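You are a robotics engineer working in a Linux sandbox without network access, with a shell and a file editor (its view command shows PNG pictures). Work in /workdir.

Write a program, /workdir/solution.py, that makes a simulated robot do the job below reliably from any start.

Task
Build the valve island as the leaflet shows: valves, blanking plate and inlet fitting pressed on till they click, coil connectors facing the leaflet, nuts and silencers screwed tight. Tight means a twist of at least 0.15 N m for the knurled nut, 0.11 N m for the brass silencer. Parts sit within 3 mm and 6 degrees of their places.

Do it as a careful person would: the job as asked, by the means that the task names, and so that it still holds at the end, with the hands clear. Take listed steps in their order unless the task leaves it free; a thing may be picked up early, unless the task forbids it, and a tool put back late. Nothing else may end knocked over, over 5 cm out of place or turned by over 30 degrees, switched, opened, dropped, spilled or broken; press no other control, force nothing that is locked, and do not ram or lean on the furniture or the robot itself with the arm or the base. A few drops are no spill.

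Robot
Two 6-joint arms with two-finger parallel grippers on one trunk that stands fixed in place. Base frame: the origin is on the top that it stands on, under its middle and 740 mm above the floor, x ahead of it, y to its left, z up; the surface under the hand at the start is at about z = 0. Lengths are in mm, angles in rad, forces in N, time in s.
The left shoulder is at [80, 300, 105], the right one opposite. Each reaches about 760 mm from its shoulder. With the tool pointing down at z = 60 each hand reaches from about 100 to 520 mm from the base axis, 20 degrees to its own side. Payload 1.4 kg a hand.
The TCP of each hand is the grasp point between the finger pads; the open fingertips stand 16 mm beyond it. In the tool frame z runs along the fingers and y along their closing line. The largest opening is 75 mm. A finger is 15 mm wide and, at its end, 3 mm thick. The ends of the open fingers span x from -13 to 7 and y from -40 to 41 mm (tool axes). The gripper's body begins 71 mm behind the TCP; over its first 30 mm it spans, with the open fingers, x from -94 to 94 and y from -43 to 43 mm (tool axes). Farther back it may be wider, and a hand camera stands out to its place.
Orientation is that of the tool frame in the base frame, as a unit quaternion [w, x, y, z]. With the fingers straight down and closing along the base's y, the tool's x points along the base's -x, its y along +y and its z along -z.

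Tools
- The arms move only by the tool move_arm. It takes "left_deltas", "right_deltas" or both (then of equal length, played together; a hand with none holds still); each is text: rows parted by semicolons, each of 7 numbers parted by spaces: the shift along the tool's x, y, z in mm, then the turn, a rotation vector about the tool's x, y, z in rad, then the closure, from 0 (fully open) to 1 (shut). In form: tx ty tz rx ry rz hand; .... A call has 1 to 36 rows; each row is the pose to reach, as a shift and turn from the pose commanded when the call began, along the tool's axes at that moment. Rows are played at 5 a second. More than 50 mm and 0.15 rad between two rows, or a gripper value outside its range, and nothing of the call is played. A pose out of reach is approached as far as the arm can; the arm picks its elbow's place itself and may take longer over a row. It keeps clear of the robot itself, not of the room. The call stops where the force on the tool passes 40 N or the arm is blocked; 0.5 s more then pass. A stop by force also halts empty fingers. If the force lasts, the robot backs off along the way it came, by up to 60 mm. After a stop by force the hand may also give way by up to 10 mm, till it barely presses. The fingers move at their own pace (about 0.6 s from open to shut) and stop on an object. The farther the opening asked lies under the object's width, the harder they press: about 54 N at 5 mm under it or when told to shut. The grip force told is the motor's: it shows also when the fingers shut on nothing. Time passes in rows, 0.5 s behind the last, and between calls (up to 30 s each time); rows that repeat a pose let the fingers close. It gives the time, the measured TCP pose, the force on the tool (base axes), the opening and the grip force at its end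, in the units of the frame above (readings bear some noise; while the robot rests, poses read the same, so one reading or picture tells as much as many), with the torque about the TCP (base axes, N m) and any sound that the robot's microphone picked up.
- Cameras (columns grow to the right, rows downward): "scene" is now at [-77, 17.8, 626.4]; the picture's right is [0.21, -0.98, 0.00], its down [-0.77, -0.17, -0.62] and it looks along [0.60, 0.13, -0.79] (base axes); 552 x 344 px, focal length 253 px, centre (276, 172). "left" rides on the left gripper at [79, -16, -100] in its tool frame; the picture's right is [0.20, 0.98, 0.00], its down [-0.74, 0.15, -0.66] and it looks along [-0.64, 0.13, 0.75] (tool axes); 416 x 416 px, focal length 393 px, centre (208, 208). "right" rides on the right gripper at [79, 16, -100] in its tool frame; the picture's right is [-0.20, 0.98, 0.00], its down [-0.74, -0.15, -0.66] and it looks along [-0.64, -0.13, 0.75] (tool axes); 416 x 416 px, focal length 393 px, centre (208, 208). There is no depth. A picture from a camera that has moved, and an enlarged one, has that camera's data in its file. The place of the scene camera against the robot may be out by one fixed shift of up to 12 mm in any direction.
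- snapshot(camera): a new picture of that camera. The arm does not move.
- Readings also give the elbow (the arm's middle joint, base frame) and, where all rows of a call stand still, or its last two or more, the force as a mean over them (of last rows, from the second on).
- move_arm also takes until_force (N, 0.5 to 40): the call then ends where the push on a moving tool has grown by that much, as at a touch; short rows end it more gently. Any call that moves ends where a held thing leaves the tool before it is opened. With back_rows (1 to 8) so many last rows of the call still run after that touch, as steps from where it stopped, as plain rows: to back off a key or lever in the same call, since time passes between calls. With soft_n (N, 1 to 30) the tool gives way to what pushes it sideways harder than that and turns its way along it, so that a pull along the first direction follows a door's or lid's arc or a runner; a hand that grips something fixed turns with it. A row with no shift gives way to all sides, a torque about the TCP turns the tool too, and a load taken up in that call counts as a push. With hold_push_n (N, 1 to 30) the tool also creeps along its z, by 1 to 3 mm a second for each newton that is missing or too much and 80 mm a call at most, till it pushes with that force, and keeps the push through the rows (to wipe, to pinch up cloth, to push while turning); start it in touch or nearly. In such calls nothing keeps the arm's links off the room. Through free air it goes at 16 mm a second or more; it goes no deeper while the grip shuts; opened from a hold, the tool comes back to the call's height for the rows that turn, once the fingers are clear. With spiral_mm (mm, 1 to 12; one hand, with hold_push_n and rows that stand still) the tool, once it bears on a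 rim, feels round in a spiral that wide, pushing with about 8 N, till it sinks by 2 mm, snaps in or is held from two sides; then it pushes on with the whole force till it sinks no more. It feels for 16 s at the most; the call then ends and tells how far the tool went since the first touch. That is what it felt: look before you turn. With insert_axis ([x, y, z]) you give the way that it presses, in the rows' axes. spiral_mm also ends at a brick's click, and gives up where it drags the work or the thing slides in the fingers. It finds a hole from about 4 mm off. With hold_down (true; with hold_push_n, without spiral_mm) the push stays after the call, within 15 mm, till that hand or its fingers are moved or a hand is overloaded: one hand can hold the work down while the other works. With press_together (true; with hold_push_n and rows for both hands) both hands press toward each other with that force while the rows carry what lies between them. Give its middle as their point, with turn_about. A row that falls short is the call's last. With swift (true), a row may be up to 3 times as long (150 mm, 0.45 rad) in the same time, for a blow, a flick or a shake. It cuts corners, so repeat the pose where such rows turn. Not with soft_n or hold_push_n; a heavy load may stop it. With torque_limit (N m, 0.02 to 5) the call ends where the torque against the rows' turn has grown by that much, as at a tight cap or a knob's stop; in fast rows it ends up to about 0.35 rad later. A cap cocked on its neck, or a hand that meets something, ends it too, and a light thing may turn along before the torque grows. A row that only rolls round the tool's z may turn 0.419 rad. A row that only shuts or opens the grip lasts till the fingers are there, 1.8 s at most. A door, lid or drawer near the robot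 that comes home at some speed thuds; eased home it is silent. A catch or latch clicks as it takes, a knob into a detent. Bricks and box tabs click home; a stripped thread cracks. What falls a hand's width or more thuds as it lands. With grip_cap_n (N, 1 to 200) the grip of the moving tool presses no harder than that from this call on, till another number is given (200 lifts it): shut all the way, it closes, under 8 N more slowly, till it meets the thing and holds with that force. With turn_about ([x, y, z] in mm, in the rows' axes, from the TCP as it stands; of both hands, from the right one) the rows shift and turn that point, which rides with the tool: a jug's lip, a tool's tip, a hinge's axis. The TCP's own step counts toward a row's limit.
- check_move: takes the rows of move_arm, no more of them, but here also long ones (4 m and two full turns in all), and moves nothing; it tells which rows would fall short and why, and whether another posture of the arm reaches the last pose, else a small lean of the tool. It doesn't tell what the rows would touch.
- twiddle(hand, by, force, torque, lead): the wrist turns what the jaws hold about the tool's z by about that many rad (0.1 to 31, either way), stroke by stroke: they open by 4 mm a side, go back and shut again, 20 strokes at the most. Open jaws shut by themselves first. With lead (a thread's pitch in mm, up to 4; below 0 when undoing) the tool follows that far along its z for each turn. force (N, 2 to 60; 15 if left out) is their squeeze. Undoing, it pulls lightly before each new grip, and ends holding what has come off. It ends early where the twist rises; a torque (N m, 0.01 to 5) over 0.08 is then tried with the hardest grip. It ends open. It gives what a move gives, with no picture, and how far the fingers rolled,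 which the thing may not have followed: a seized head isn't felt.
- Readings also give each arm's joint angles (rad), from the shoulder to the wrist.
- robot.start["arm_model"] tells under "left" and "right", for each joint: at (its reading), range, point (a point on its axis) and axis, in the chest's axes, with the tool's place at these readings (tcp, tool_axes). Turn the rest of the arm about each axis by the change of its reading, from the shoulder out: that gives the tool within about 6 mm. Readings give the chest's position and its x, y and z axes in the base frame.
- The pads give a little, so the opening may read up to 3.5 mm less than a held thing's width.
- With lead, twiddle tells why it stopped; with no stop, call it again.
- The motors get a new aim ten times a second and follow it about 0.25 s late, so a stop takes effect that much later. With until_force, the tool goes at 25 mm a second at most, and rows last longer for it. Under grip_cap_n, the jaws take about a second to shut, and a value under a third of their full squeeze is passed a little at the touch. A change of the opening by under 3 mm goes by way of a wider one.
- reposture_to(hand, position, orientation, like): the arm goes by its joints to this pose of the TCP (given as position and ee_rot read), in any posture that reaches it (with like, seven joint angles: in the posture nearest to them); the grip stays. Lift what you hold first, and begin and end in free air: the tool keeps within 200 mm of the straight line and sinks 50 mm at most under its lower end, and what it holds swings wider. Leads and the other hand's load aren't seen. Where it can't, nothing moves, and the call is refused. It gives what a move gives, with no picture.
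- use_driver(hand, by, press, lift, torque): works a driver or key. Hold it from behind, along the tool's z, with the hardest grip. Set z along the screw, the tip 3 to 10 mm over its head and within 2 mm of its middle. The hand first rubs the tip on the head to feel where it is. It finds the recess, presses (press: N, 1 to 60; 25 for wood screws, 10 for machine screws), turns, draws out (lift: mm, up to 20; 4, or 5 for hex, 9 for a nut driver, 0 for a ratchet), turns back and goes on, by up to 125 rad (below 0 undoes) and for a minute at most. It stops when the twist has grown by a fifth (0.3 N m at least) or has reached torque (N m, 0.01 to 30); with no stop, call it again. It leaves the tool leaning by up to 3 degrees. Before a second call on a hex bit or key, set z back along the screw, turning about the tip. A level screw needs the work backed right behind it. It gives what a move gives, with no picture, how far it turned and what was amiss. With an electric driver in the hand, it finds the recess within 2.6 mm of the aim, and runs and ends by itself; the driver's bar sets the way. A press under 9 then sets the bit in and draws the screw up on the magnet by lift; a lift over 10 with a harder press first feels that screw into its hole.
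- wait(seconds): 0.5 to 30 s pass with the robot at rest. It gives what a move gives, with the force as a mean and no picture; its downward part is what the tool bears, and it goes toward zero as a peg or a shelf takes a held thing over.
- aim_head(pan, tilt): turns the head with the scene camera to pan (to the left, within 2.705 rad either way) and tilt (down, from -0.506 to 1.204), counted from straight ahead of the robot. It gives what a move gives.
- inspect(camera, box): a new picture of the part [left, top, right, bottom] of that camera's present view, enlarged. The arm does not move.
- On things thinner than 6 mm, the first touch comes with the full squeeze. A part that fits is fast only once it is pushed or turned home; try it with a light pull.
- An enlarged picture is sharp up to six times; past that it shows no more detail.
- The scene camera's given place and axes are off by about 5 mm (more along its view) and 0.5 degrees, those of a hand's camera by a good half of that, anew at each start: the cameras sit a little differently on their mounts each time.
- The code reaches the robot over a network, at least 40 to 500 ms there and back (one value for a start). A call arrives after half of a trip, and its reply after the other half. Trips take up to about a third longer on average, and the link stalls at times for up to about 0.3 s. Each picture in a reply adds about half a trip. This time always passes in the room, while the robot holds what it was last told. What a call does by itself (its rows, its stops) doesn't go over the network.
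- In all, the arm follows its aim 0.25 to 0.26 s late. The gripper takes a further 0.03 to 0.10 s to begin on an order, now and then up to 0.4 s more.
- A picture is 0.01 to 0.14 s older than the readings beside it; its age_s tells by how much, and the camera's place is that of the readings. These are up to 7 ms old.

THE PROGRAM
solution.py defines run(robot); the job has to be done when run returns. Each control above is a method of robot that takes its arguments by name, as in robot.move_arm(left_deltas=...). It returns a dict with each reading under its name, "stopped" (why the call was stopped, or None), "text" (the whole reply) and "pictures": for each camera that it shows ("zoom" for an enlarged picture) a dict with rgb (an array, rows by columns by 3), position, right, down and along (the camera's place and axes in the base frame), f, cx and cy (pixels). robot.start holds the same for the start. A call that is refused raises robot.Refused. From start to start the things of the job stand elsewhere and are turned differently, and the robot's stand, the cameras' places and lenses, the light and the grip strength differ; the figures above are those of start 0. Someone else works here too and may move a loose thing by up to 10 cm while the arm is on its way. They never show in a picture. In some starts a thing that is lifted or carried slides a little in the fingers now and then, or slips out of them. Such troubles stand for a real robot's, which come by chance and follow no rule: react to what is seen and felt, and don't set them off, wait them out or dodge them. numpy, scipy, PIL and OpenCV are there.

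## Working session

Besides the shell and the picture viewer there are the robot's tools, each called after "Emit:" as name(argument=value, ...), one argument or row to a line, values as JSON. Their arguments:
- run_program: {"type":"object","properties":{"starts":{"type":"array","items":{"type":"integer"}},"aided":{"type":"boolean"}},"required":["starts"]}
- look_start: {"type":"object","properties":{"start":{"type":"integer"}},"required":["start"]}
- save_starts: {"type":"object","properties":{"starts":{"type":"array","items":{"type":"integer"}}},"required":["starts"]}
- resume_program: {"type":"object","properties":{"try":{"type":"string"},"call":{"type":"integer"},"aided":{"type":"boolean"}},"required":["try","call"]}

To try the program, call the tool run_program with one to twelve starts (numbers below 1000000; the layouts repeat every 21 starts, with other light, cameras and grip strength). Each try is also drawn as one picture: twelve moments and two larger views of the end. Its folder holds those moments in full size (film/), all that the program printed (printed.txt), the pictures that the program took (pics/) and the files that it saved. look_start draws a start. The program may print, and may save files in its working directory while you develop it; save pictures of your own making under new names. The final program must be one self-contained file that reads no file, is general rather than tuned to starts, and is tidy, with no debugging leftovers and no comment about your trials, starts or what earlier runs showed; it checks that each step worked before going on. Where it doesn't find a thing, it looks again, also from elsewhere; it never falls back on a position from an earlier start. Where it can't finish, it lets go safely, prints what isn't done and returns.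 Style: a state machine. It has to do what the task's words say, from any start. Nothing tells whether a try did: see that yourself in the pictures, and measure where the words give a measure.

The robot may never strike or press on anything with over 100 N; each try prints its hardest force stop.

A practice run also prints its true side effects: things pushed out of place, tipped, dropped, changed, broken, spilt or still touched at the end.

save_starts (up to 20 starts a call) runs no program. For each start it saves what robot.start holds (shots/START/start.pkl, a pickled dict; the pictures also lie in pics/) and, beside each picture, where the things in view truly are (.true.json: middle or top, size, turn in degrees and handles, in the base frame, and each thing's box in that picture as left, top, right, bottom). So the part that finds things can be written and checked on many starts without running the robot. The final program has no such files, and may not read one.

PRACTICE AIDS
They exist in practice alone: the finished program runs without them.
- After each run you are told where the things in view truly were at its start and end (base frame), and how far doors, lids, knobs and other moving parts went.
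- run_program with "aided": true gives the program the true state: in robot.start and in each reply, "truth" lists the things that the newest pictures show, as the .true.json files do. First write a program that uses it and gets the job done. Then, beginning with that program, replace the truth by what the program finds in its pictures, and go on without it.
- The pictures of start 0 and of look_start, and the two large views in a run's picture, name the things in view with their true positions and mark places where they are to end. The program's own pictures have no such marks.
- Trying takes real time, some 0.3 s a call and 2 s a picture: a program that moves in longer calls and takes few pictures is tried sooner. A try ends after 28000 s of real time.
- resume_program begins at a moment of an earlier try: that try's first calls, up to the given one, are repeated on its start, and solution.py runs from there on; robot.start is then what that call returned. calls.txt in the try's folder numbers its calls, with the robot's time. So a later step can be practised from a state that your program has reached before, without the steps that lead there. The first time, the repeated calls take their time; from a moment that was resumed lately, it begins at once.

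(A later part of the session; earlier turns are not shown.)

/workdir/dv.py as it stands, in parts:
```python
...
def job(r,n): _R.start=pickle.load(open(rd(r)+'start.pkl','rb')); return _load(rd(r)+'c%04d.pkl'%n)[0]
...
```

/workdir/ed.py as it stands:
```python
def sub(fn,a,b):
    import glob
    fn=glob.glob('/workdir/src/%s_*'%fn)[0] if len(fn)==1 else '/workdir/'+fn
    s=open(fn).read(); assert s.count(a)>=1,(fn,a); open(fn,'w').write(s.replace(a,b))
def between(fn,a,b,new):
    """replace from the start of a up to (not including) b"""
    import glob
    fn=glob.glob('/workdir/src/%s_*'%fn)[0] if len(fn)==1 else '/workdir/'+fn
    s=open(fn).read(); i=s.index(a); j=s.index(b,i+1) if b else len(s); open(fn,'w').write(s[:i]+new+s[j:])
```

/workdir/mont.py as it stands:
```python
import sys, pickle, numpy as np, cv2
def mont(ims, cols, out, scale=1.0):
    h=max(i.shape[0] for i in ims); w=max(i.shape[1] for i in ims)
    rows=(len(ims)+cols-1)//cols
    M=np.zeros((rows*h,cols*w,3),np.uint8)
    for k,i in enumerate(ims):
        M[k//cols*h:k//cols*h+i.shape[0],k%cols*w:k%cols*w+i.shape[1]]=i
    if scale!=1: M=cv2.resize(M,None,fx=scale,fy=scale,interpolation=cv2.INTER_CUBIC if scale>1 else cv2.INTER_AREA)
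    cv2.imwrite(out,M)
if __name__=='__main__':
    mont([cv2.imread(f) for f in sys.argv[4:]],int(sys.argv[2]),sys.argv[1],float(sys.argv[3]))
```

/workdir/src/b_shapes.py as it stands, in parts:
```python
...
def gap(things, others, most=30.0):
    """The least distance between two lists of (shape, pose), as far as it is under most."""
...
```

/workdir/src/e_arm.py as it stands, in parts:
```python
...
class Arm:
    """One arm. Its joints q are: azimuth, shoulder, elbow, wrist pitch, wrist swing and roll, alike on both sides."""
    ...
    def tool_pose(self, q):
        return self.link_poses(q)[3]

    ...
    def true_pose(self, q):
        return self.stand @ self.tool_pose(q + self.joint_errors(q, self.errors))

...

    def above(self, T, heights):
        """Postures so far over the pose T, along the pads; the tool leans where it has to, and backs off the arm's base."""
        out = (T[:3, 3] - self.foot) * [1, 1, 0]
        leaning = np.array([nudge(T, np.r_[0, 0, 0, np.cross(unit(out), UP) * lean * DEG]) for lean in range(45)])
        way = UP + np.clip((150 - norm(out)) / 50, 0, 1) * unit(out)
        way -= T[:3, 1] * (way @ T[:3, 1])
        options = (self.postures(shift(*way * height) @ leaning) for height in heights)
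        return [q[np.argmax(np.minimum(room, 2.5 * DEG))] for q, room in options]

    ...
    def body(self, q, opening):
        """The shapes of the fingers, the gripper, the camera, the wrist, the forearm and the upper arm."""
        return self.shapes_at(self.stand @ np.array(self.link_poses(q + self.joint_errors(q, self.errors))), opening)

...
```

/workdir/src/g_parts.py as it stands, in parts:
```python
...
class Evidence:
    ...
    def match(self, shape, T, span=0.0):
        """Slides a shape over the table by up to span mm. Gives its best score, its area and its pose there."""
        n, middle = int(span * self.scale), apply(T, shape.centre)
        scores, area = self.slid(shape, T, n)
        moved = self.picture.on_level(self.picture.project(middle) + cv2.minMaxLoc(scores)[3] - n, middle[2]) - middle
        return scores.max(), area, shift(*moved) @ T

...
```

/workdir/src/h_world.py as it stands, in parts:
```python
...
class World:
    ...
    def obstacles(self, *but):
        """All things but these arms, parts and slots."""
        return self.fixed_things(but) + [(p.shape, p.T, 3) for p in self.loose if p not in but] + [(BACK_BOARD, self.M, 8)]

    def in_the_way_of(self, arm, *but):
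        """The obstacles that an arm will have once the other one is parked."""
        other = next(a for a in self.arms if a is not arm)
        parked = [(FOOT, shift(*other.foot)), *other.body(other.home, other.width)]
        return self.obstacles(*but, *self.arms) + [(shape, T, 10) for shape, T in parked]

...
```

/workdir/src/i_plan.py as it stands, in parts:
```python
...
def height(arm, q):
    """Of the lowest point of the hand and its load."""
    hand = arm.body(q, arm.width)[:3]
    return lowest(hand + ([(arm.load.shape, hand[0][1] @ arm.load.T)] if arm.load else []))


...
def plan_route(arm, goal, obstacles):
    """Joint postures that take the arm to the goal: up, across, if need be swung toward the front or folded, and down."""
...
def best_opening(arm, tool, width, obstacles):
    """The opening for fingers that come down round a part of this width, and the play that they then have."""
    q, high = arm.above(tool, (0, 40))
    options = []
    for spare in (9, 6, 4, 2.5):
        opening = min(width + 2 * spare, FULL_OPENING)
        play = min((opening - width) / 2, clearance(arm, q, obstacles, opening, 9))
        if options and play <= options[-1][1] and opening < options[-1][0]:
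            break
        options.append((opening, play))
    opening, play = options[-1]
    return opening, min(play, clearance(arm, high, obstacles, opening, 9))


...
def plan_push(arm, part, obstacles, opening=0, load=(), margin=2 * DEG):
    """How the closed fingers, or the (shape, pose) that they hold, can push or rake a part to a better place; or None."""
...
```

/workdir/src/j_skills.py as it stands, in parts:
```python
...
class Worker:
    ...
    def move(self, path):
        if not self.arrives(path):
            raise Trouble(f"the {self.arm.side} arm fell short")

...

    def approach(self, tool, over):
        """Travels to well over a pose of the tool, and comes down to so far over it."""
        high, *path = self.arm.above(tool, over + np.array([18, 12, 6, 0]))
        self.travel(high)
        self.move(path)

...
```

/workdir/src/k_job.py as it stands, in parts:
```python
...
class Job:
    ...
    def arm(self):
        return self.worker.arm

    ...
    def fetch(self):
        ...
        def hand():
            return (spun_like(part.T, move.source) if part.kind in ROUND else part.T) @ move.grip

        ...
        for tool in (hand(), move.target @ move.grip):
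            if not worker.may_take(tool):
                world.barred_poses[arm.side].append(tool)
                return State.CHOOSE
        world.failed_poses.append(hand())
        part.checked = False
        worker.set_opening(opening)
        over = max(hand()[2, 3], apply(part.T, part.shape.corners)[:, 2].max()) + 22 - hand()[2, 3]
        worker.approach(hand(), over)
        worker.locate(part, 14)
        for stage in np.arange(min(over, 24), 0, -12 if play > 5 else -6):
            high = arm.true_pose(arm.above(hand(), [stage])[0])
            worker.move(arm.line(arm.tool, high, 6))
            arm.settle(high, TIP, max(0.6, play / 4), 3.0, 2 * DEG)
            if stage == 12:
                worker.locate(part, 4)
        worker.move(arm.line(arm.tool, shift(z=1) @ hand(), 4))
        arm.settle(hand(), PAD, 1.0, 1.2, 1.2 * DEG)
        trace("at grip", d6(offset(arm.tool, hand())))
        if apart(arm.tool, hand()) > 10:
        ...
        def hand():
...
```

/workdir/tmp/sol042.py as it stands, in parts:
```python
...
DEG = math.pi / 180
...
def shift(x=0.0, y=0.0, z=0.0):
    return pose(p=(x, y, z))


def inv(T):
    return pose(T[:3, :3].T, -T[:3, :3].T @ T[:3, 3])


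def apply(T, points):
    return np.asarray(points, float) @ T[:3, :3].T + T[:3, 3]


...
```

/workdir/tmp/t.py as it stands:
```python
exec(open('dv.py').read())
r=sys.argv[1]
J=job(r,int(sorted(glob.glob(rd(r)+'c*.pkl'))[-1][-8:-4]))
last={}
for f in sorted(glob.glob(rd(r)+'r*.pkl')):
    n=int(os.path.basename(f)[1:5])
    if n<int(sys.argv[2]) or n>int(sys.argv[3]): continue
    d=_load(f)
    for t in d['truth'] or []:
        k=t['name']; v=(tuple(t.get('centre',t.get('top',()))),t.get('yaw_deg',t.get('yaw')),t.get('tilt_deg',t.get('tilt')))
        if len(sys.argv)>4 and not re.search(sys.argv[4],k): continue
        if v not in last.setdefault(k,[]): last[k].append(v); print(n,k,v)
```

```bash
cd /workdir && cat > tmp/v.py <<'E'
exec(open("dv.py").read())
j=job("045_start200",102); W=j.world; a=j.arm; part=j.pushed
Arm.permits=lambda *a,**k: True
obst=W.obstacles(part,a)+[(a.load.shape,j.move.target,3)]
p=plan_push(a,part,obst,j.move.width,[(a.load.shape,a.load.T)])
top=66
high=a.above(p.tool,[top+12-apply(p.tool,p.contact)[2]+18])[0]
r=plan_route(a,high,W.obstacles(a)); print(a.q/DEG); print(r/DEG); print(part.middle,a.errors[:6]/DEG,a.bias[:3,3])
pts=[a.q,*r]
for A,B in zip(pts,pts[1:]):
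    print([f"{gap(a.body(q,8)+[(a.load.shape,a.true_pose(q)@a.load.T)],[(part.shape,part.T)],200):.0f}/{height(a,q):.0f}" for q in np.linspace(A,B,16)])
print(a.true_pose(high)[:3,3], (inv(a.bias)@a.tool_pose(high))[:3,3])
j=job("045_start200",85); W=j.world; a=j.arm; part=[p for p in W.loose if p.kind=='red'][0]
T0=part.T
for d in (0,4,8,12,16,20):
    part.T=shift(-d,0,0)@T0
    p=plan_push(a,part,W.in_the_way_of(a,part)); p0=plan_push(a,part,W.in_the_way_of(a,part),margin=0.0)
    print(d,p and p.step,p0 and p0.step)
print(W.M[:3,3])
E
./py tmp/v.py; python3 mont.py tmp/a.png 4 1 runs/045_start200/o0085_examine.jpg runs/045_start200/o0107_locate.jpg $(ls runs/045_start200/o058*examine.jpg runs/045_start200/o06[01]*examine.jpg | head -2)
```

```text
[ 6.6  44.22 66.02 17.43 -3.15 -2.94]
[[   6.6    37.22   66.02   17.43   -3.15   -2.94]
 [   6.87   20.55   84.5    41.03   -7.17 -112.19]
 [   7.43   58.54   54.46    1.02  -13.34 -111.92]]
[819.83 425.73  33.24] [ 0.22 -0.07 -0.11  2.81 -1.78 -0.36] [11.32 -6.16 -3.26]
['70/19', '71/24', '73/29', '73/34', '73/39', '72/43', '71/48', '69/53', '68/58', '67/62', '67/67', '66/72', '66/77', '68/81', '74/86', '74/91']
['74/91', '76/88', '84/86', '93/81', '100/77', '105/74', '108/71', '108/69', '107/68', '111/67', '117/66', '128/66', '136/66', '141/66', '146/66', '153/67']
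['153/67', '137/66', '121/65', '105/65', '91/64', '76/63', '64/62', '56/61', '51/60', '43/59', '33/58', '23/57', '11/56', '3/54', '-6/53', '-7/51']
[771.83 398.8  108.23] [767.61 398.57 120.78]
0 None None
4 None None
8 None None
12 None None
16 None None
20 None None
[348.06 216.73  -0.  ]ls: cannot access 'runs/045_start200/o06[01]*examine.jpg': No such file or directory
```

```bash
cd /workdir && cat > tmp/e.py <<'E'
from ed import *
sub("e", '''    def above(self, T, heights):
        """Postures so far over the pose T, along the pads; the tool leans where it has to, and backs off the arm's base."""''',
'''    def above(self, T, heights, along_pads=False):
        """Postures so far over the pose T; the tool leans where it has to, and backs off the arm's base."""''')
sub("e", "        way -= T[:3, 1] * (way @ T[:3, 1])\n", "        way -= T[:3, 1] * (way @ T[:3, 1]) * along_pads\n")
sub("i", "q, high = arm.above(tool, (0, 40))", "q, high = arm.above(tool, (0, 40), along_pads=True)")
sub("j", '''    def approach(self, tool, over):''', '''    def approach(self, tool, over, along_pads=False):''')
sub("j", "self.arm.above(tool, over + np.array([18, 12, 6, 0]))", "self.arm.above(tool, over + np.array([18, 12, 6, 0]), along_pads)")
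sub("k", "        worker.approach(hand(), over)\n", "        worker.approach(hand(), over, along_pads=True)\n")
sub("k", "arm.above(hand(), [stage])[0]", "arm.above(hand(), [stage], along_pads=True)[0]")
E
./py tmp/e.py; ./py tmp/v.py | sed -n 6,9p;  ./lf 045_start142 215 530 '^settled\|^island\|^sight\|^finger' | cut -c1-330; ./py tmp/t.py 045_start142 200 560 silencer | awk 'NR<6 || NR>22' | head -40
```

```text
['70/19', '71/24', '73/29', '73/34', '73/39', '72/43', '71/48', '69/53', '68/58', '67/62', '67/67', '66/72', '66/77', '68/81', '74/86', '74/91']
['74/91', '77/89', '80/89', '87/85', '92/83', '96/81', '98/80', '98/79', '96/79', '97/80', '104/81', '111/82', '115/84', '119/85', '126/87', '133/89']
['133/89', '117/90', '100/91', '89/92', '85/93', '79/94', '72/95', '61/96', '48/96', '40/97', '33/98', '23/99', '27/100', '34/100', '37/101', '37/102']
[786.16 419.92 152.88] [781.17 419.45 165.98]
== 231 t469 CHOOSE silencer
 231 t469 VERIFY silencer;seated 0.93 0.93 433 [0.1 0.0 0.7 0.1 0.1 3.0]
 233 t469 CHOOSE silencer
 233 t469 EXAMINE silencer;examine silencer ((0.91 [3.6 0.7 0.1 0.0 0.0 -0.6]))
 236 t476 CHOOSE silencer
 236 t476 FETCH silencer;fetch left silencer tilt 10.04 width 16 34 9.00 True;locate 0.94 [-1.9 -1.3 3.0 0.7 0.0 -9.4];locate 0.98 [-0.8 1.2 -0.3 0 0 0.1];load astray 0.50;load 0.49 [1.4 -2.0 3.7 5.4 -10.8 -19.1] 14.50;TROUBLE the silencer is not held as it should be
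 251 t499 RECOVER silencer
 253 t504 INSERT silencer;load astray 0.51;load 0.55 [2.5 -2.2 3.3 5.4 -10.0 -19.5] 14.50;load 0.60 [-0.7 0.6 0.9 -7.1 0.3 18.0] 14.50;dipped -17.24 [-5.0 -4.7 24.8 1.0 7.6 0.0];dipped -19.88;load astray 0.53;load 0.72 [-15.6 -0.7 -8.0 10.3 -19.5 -16.8] 14.60;load 0.83 [-1.4 0.3 0.7 0.0 -1.2 0.0] 14.60;dipped -7.55 [-14.1 -4.7 1
 394 t712 RECOVER silencer
 396 t715 SET_DOWN silencer;load 0.79 [-0.1 -0.3 -0.2 -12.7 -0.2 15.3] 14.60;set down [1.7 -2.4 1.5 -0.7 -0.4 -0.2]
 404 t732 EXAMINE silencer;examine silencer ((0.51 [-2.1 -14.3 9.1 -54.1 -90.3 -92.1]))
 407 t738 CHOOSE silencer
 407 t738 FETCH silencer;fetch left silencer tilt 30.02 width 16 34 9.00 False;locate 0.81 [-1.6 -1.6 3.8 -1.0 0.1 -0.9];TROUBLE the fingers did not close on the silencer
 428 t773 RECOVER silencer
 431 t779 EXAMINE silencer;examine silencer ((0.64 [-1.9 0.6 0 0.0 0 0.7]))
 434 t786 CHOOSE silencer
 434 t786 FETCH silencer;fetch left silencer tilt 9.00 width 16 34 9.00 False;locate 0.87 [1.6 -1.2 0 -0.8 0.4 -1.3];TROUBLE the fingers did not close on the silencer
 444 t808 RECOVER silencer
 447 t813 EXAMINE silencer;examine silencer ((0.67 [-2.5 1.4 0 0.0 0 -0.3]))
 450 t820 CHOOSE silencer
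 450 t820 FETCH silencer;fetch left silencer tilt -28.14 width 16 34 9.00 False;locate 0.83 [1.9 -0.5 -0.3 -0.5 -0.2 -0.4];load 0.84 [0.9 0.2 0.0 0.2 -1.3 0.5] 15.20
 465 t846 SET_DOWN silencer;load 0.82 [0.0 -0.1 0.0 0 0 -0.1] 15.20;set down [-0.8 0.9 1.4 0.2 0.5 0.3]
 474 t867 EXAMINE silencer;examine silencer ((0.62 [2.4 0.2 -0.2 0.0 0.0 -2.9]))
 477 t872 CHOOSE silencer
 477 t872 FETCH silencer;fetch left silencer tilt -50.49 width 16 34 2.70 True;locate 0.84 [-2.4 1.8 2.8 1.2 0.2 1.7];locate 0.91 [-0.4 0.7 0.5 0.3 -0.3 -0.2];TROUBLE the fingers did not close on the silencer
 501 t911 RECOVER silencer
 504 t917 EXAMINE silencer;examine silencer ((0.60 [-0.1 -3.5 -0.4 0.0 0.0 0.4]))
 507 t922 CHOOSE silencer
 507 t922 FETCH silencer;fetch left silencer tilt 18.21 width 16 34 9.00 False;locate 0.82 [0.3 -0.8 -1.1 0.9 0.6 0.6];TROUBLE the fingers did not close on the silencer
 518 t943 RECOVER silencer
 521 t949 EXAMINE silencer;examine silencer ((0.63 [-1.3 0.3 -0.2 0.0 0.0 2.0]))
 524 t953 CHOOSE silencer
 524 t953 FETCH silencer;fetch left silencer tilt 22.88 width 16 34 8.12 False;locate 0.74 [0 -0.3 2.1 0.5 0.2 -0.1];load 0.72 [2.4 0.2 0 0 1.5 0.3] 15.40;
200 brass silencer ((392.0, 407.0, 56.0), -3.0, 0)
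232 brass silencer ((505.0, 508.0, 22.0), -131.0, 0)
232 brass silencer ((392.0, 407.0, 53.0), 168.0, 0)
251 brass silencer ((506.0, 508.0, 22.0), -124.0, 3)
257 brass silencer ((159.0, 175.0, 61.0), -34.0, 3)
434 brass silencer ((506.0, 512.0, 9.0), 174.0, 93)
450 brass silencer ((506.0, 512.0, 9.0), 173.0, 93)
465 brass silencer ((505.0, 510.0, 28.0), 173.0, 92)
469 brass silencer ((409.0, 539.0, 24.0), 31.0, 90)
477 brass silencer ((409.0, 539.0, 9.0), 27.0, 93)
507 brass silencer ((408.0, 538.0, 9.0), 28.0, 93)
524 brass silencer ((407.0, 537.0, 9.0), 30.0, 93)
547 brass silencer ((405.0, 539.0, 31.0), 29.0, 95)
552 brass silencer ((300.0, 600.0, 23.0), -121.0, 91)
560 brass silencer ((301.0, 606.0, 9.0), -120.0, 93)
```

```bash
cd /workdir && for d in runs/04[45]_*; do grep -B3 "TROUBLE the fingers did not close" $d/log.txt | grep -v "TROUBLE\|^--" | sed 's/F (.*) w/w/' | cut -c1-100 | paste - - - | sed "s/^/${d#runs/} /"; done; python3 mont.py tmp/a.png 5 0.8 runs/045_start142/o0251_load.jpg runs/045_start142/o02[56]*_load.jpg runs/045_start142/o04[0-4]*_locate.jpg runs/045_start142/o04[89]*_locate.jpg runs/045_start142/o051*_locate.jpg
```

```text
044_start138    #216 move_arm 2 t 415.00 w 34.40 0.10 (244.70 -34.40 23.60)	at grip [-0.4 0.2 2.0 0.0 0.3 -0.1]	   #217 move_arm 1 t 416.50 w 19.50 50.30 (244.40 -34.60 23.70)
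044_start138    #247 move_arm 2 t 461.60 w 34.40 0.10 (244.70 -35.60 23.40)	at grip [-0.0 -0.5 1.7 -0.3 0.2 -0.2]	   #248 move_arm 1 t 463.10 w 19.60 49.50 (244.60 -35.70 23.50)
044_start138    #276 move_arm 2 t 506.10 w 33.50 0.10 (255.60 -22.00 19.20)	at grip [0.9 -0.8 2.7 0.2 -0.1 0.1]	   #277 move_arm 1 t 507.60 w 19.30 50.30 (255.60 -21.90 19.40)
044_start138    #292 move_arm 2 t 536.50 w 34.30 0.00 (243.80 -30.90 19.00)	at grip [0.4 -0.5 0.9 -0.1 -0.3 -0.1]	   #293 move_arm 1 t 537.50 w 19.50 49.30 (244.10 -30.90 19.00)
045_start142    #427 move_arm 2 t 772.10 w 33.60 0.10 (505.50 518.50 26.50)	at grip [-0.4 1.5 1.2 -0.3 0.0 0.3]	   #428 move_arm 1 t 773.80 w 19.40 56.70 (505.50 518.60 26.60)
045_start142    #443 move_arm 2 t 806.50 w 34.40 0.00 (506.40 521.70 23.20)	at grip [-0.9 -0.1 0.0 -0.0 0.2 0.2]	   #444 move_arm 1 t 808.20 w 19.30 56.60 (506.90 521.60 23.50)
045_start142    #500 move_arm 2 t 910.10 w 34.20 0.10 (412.30 533.40 19.90)	at grip [0.1 -0.0 1.1 0.2 0.0 -0.1]	   #501 move_arm 1 t 911.30 w 19.40 56.80 (412.70 533.40 20.00)
045_start142    #517 move_arm 2 t 941.80 w 34.40 0.20 (404.40 541.20 15.70)	at grip [-0.3 0.4 1.1 -0.0 0.0 -0.1]	   #518 move_arm 1 t 943.50 w 19.40 56.90 (403.90 541.40 15.80)
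045_start203    #337 move_arm 2 t 623.80 w 34.00 0.00 (366.10 81.70 16.20)	at grip [-0.1 -0.2 2.0 0.5 -0.3 0.2]	   #338 move_arm 1 t 625.40 w 19.50 49.70 (366.10 81.00 16.40)
045_start203    #378 move_arm 2 t 690.90 w 34.50 0.00 (181.50 -40.00 19.70)	at grip [0.2 -0.3 0.4 0.1 -0.1 0.1]	   #379 move_arm 1 t 692.40 w 19.00 50.20 (181.20 -39.90 19.70)
045_start207    #1364 move_arm 2 t 2446.40 w 23.90 0.00 (388.40 -67.90 25.30)	at grip [-0.3 0.5 -0.6 -0.2 0.7 0.0]	   #1365 move_arm 1 t 2448.10 w 21.30 55.80 (388.30 -67.70 25.30)
```

View /workdir/tmp/a.png

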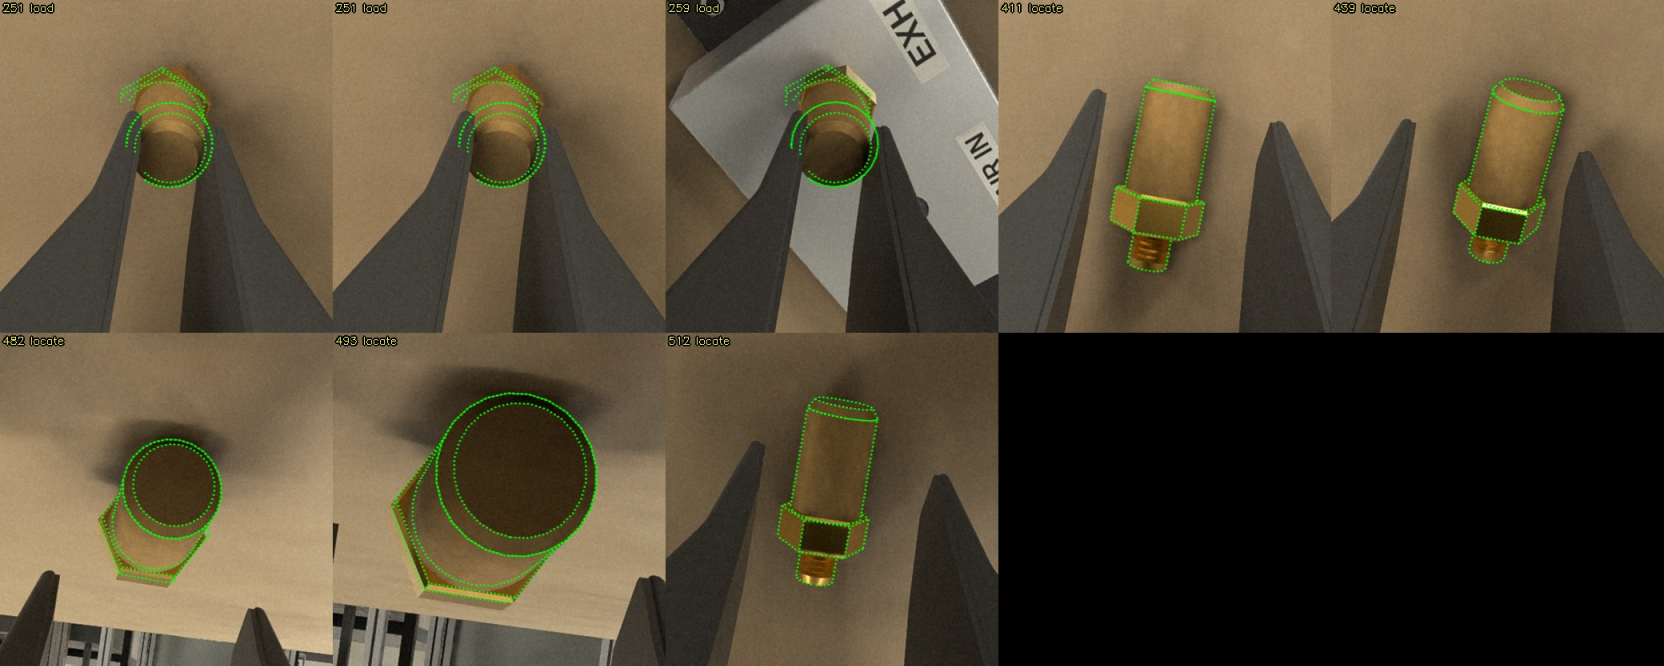

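```bash
cd /workdir && cat > tmp/v.py <<'E'
import glob,re,collections,numpy as np
D=collections.defaultdict(list)
for d in sorted(glob.glob('runs/04[45]_*')):
    for l in open(d+'/log.txt'):
        if l.startswith('=='): w=l.split(); kind=w[4]
        if l.startswith('fetch'): fk=l.split()[2]
        m=re.match(r'load ([\d.]+) ',l)
        if m: D[fk].append(float(m[1]))
for k,v in D.items(): print(k,len(v),np.percentile(v,[1,3,10,25,50,90]).round(2))
E
./py tmp/v.py; ./lf 045_start207 1340 1560 '^settled\|^island\|^sight\|^finger' | cut -c1-230 | grep -v "CHOOSE\|RECOVER"| head -22;  ./lf 045_start207 40 330 '^settled\|^island\|^sight\|^finger' | grep "nut" | cut -c1-200; python3 mont.py tmp/a.png 5 0.8 runs/045_start207/o13[4-9]*_locate.jpg runs/045_start207/o1[45]*_locate.jpg runs/045_start207/o1344_examine.jpg
```

```text
coil 388 [0.6  0.62 0.69 0.76 0.81 0.89]
silencer 183 [0.59 0.67 0.72 0.79 0.85 0.98]
fitting 79 [0.72 0.73 0.76 0.81 0.84 0.92]
plate 227 [0.68 0.73 0.78 0.8  0.85 1.  ]
red 85 [0.64 0.72 0.76 0.8  0.83 0.89]
yellow 94 [0.65 0.67 0.71 0.78 0.81 0.88]
green 102 [0.67 0.7  0.75 0.78 0.83 0.89]
blue 99 [0.69 0.7  0.74 0.8  0.83 0.9 ]
nut 310 [0.61 0.65 0.75 0.85 0.91 0.96]
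== 1340 t2403 PEER nut on the green valve
 1340 t2403 EXAMINE nut on the green valve;confirm nut 0.12 [392.2 -75.1 11.2] 0.44 27;examine nut ((0.12 [-4.5 -5.5 11.3 -58.4 -75.7 -59.1]))
 1344 t2408 FETCH nut on the green valve;fetch right nut tilt -5.00 width 16 24 3.96 False;locate 0.54 [2.3 -1.2 2.7 0.0 0.0 -3.1];TROUBLE the fingers did not close on the nut
 1368 t2454 EXAMINE nut on the green valve;confirm nut 0.11 [389.9 -74.5 13.9] 0.39 23;examine nut ((0.11 [-5.1 1.7 0 0 0 0.5]));stray nut 130 ((0.80 [394.4 -74.6 8.1] 0.59));stray nut 25 ((0.86 [394.8 -74.4 7.2] 0.37) (0.36 [355.
 1394 t2507 FETCH nut on the green valve;fetch right nut tilt -10.32 width 22 34 2.99 True;locate 0.00 [0.0 0.0 0.0 0.0 0.0 0.0];TROUBLE the nut is not where it was
 1401 t2529 EXAMINE nut on the green valve;stray nut 25 ((0.85 [394.9 -74.4 7.5] 0.53) (0.34 [355.3 -95.3 72.6] 61.38))
 1414 t2552 FETCH nut on the green valve;fetch right nut tilt -10.51 width 22 34 3.03 True;locate 0.00 [0.0 0.0 0.0 0.0 0.0 0.0];TROUBLE the nut is not where it was
 1421 t2574 EXAMINE nut on the green valve;stray nut 25 ((0.85 [394.8 -74.6 7.4] 0.24))
 1434 t2597 FETCH nut on the green valve;fetch right nut tilt -10.23 width 22 34 3.06 True;locate 0.00 [0.0 0.0 0.0 0.0 0.0 0.0];TROUBLE the nut is not where it was
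 1441 t2618 EXAMINE nut on the green valve;stray nut 25 ((0.86 [394.7 -74.6 7.5] 0.24))
 1454 t2641 FETCH nut on the green valve;fetch right nut tilt -9.91 width 22 34 3.11 True;locate 0.00 [0.0 0.0 0.0 0.0 0.0 0.0];TROUBLE the nut is not where it was
 1461 t2664 EXAMINE nut on the green valve;stray nut 25 ((0.86 [394.8 -74.6 7.3] 0.13))
 1474 t2687 FETCH nut on the green valve;fetch right nut tilt -10.06 width 22 34 3.05 True;locate 0.00 [0.0 0.0 0.0 0.0 0.0 0.0];TROUBLE the nut is not where it was
 1481 t2709 EXAMINE nut on the green valve;stray nut 25 ((0.86 [394.7 -74.5 7.6] 0.05))
 1494 t2731 FETCH nut on the green valve;fetch right nut tilt -9.96 width 22 34 3.01 True;locate 0.00 [0.0 0.0 0.0 0.0 0.0 0.0];TROUBLE the nut is not where it was
 1501 t2754 EXAMINE nut on the green valve;stray nut 25 ((0.87 [394.8 -74.5 7.5] 0.40) (0.30 [358.9 -94.5 67.2] 63.68))
 1516 t2815 FETCH nut on the green valve;fetch left nut tilt -29.62 width 22 34 1.23 False;locate 0.92 [-3.4 1.9 1.8 0 0.2 -1.5];load 0.84 [-1.7 -2.5 0.8 -0.1 -0.7 0.2] 21.60
 1538 t2851 SET_DOWN nut on the green valve;load 0.93 [-0.6 0.2 0.8 0 -0.2 0.2] 21.60;set down [-2.0 1.3 1.5 0.0 0.3 -0.3]
 1546 t2867 EXAMINE nut on the green valve;stray nut 25 ((0.47 [181.6 4.0 10.6] 4.42));examine nut ((0.49 [3.2 0.1 -0.1 -0.3 -0.2 -107.3]));
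 62 t84 SEARCH ;confirm nut 0.16 [326.0 -59.6 7.8] 0.88 16
 97 t137 PEER ;peer (nut) [326.0 -59.6 7.8] [-125.4 50.5 7.8]
 100 t144 CHOOSE ;hemmed in nut [327.9 -58.5 7.8]
 100 t144 EXAMINE silencer;examine nut ((0.27 [0.5 0.1 0 0.0 0 0.6]))
 103 t148 CHOOSE silencer;hemmed in nut [328.4 -58.4 7.8]
 103 t148 FETCH nut on the blue valve;fetch right nut tilt 00 width 22 34 6.00 False;locate 0.97 [-0.3 1.2 0.9 -0.4 0.2 2.2];load 0.74 [-2.0 0.7 1.7 -0.1 0.1 -0.1] 21.30
 116 t169 SET_DOWN nut on the blue valve;load 0.86 [2.8 0.4 -2.7 0.0 2.5 -0.2] 21.30;set down [-1.6 -1.4 -0.7 0.3 0.6 -0.2]
 125 t189 EXAMINE nut on the blue valve;examine nut ((0.68 [-41.1 52.1 -0.3 0.5 -0.7 131.8]) (0.67 [-0.1 3.0 -0.1 0 0 0.1]))
 128 t193 CHOOSE nut on the blue valve;hemmed in coil [468.7 -186.4 13.9]
```

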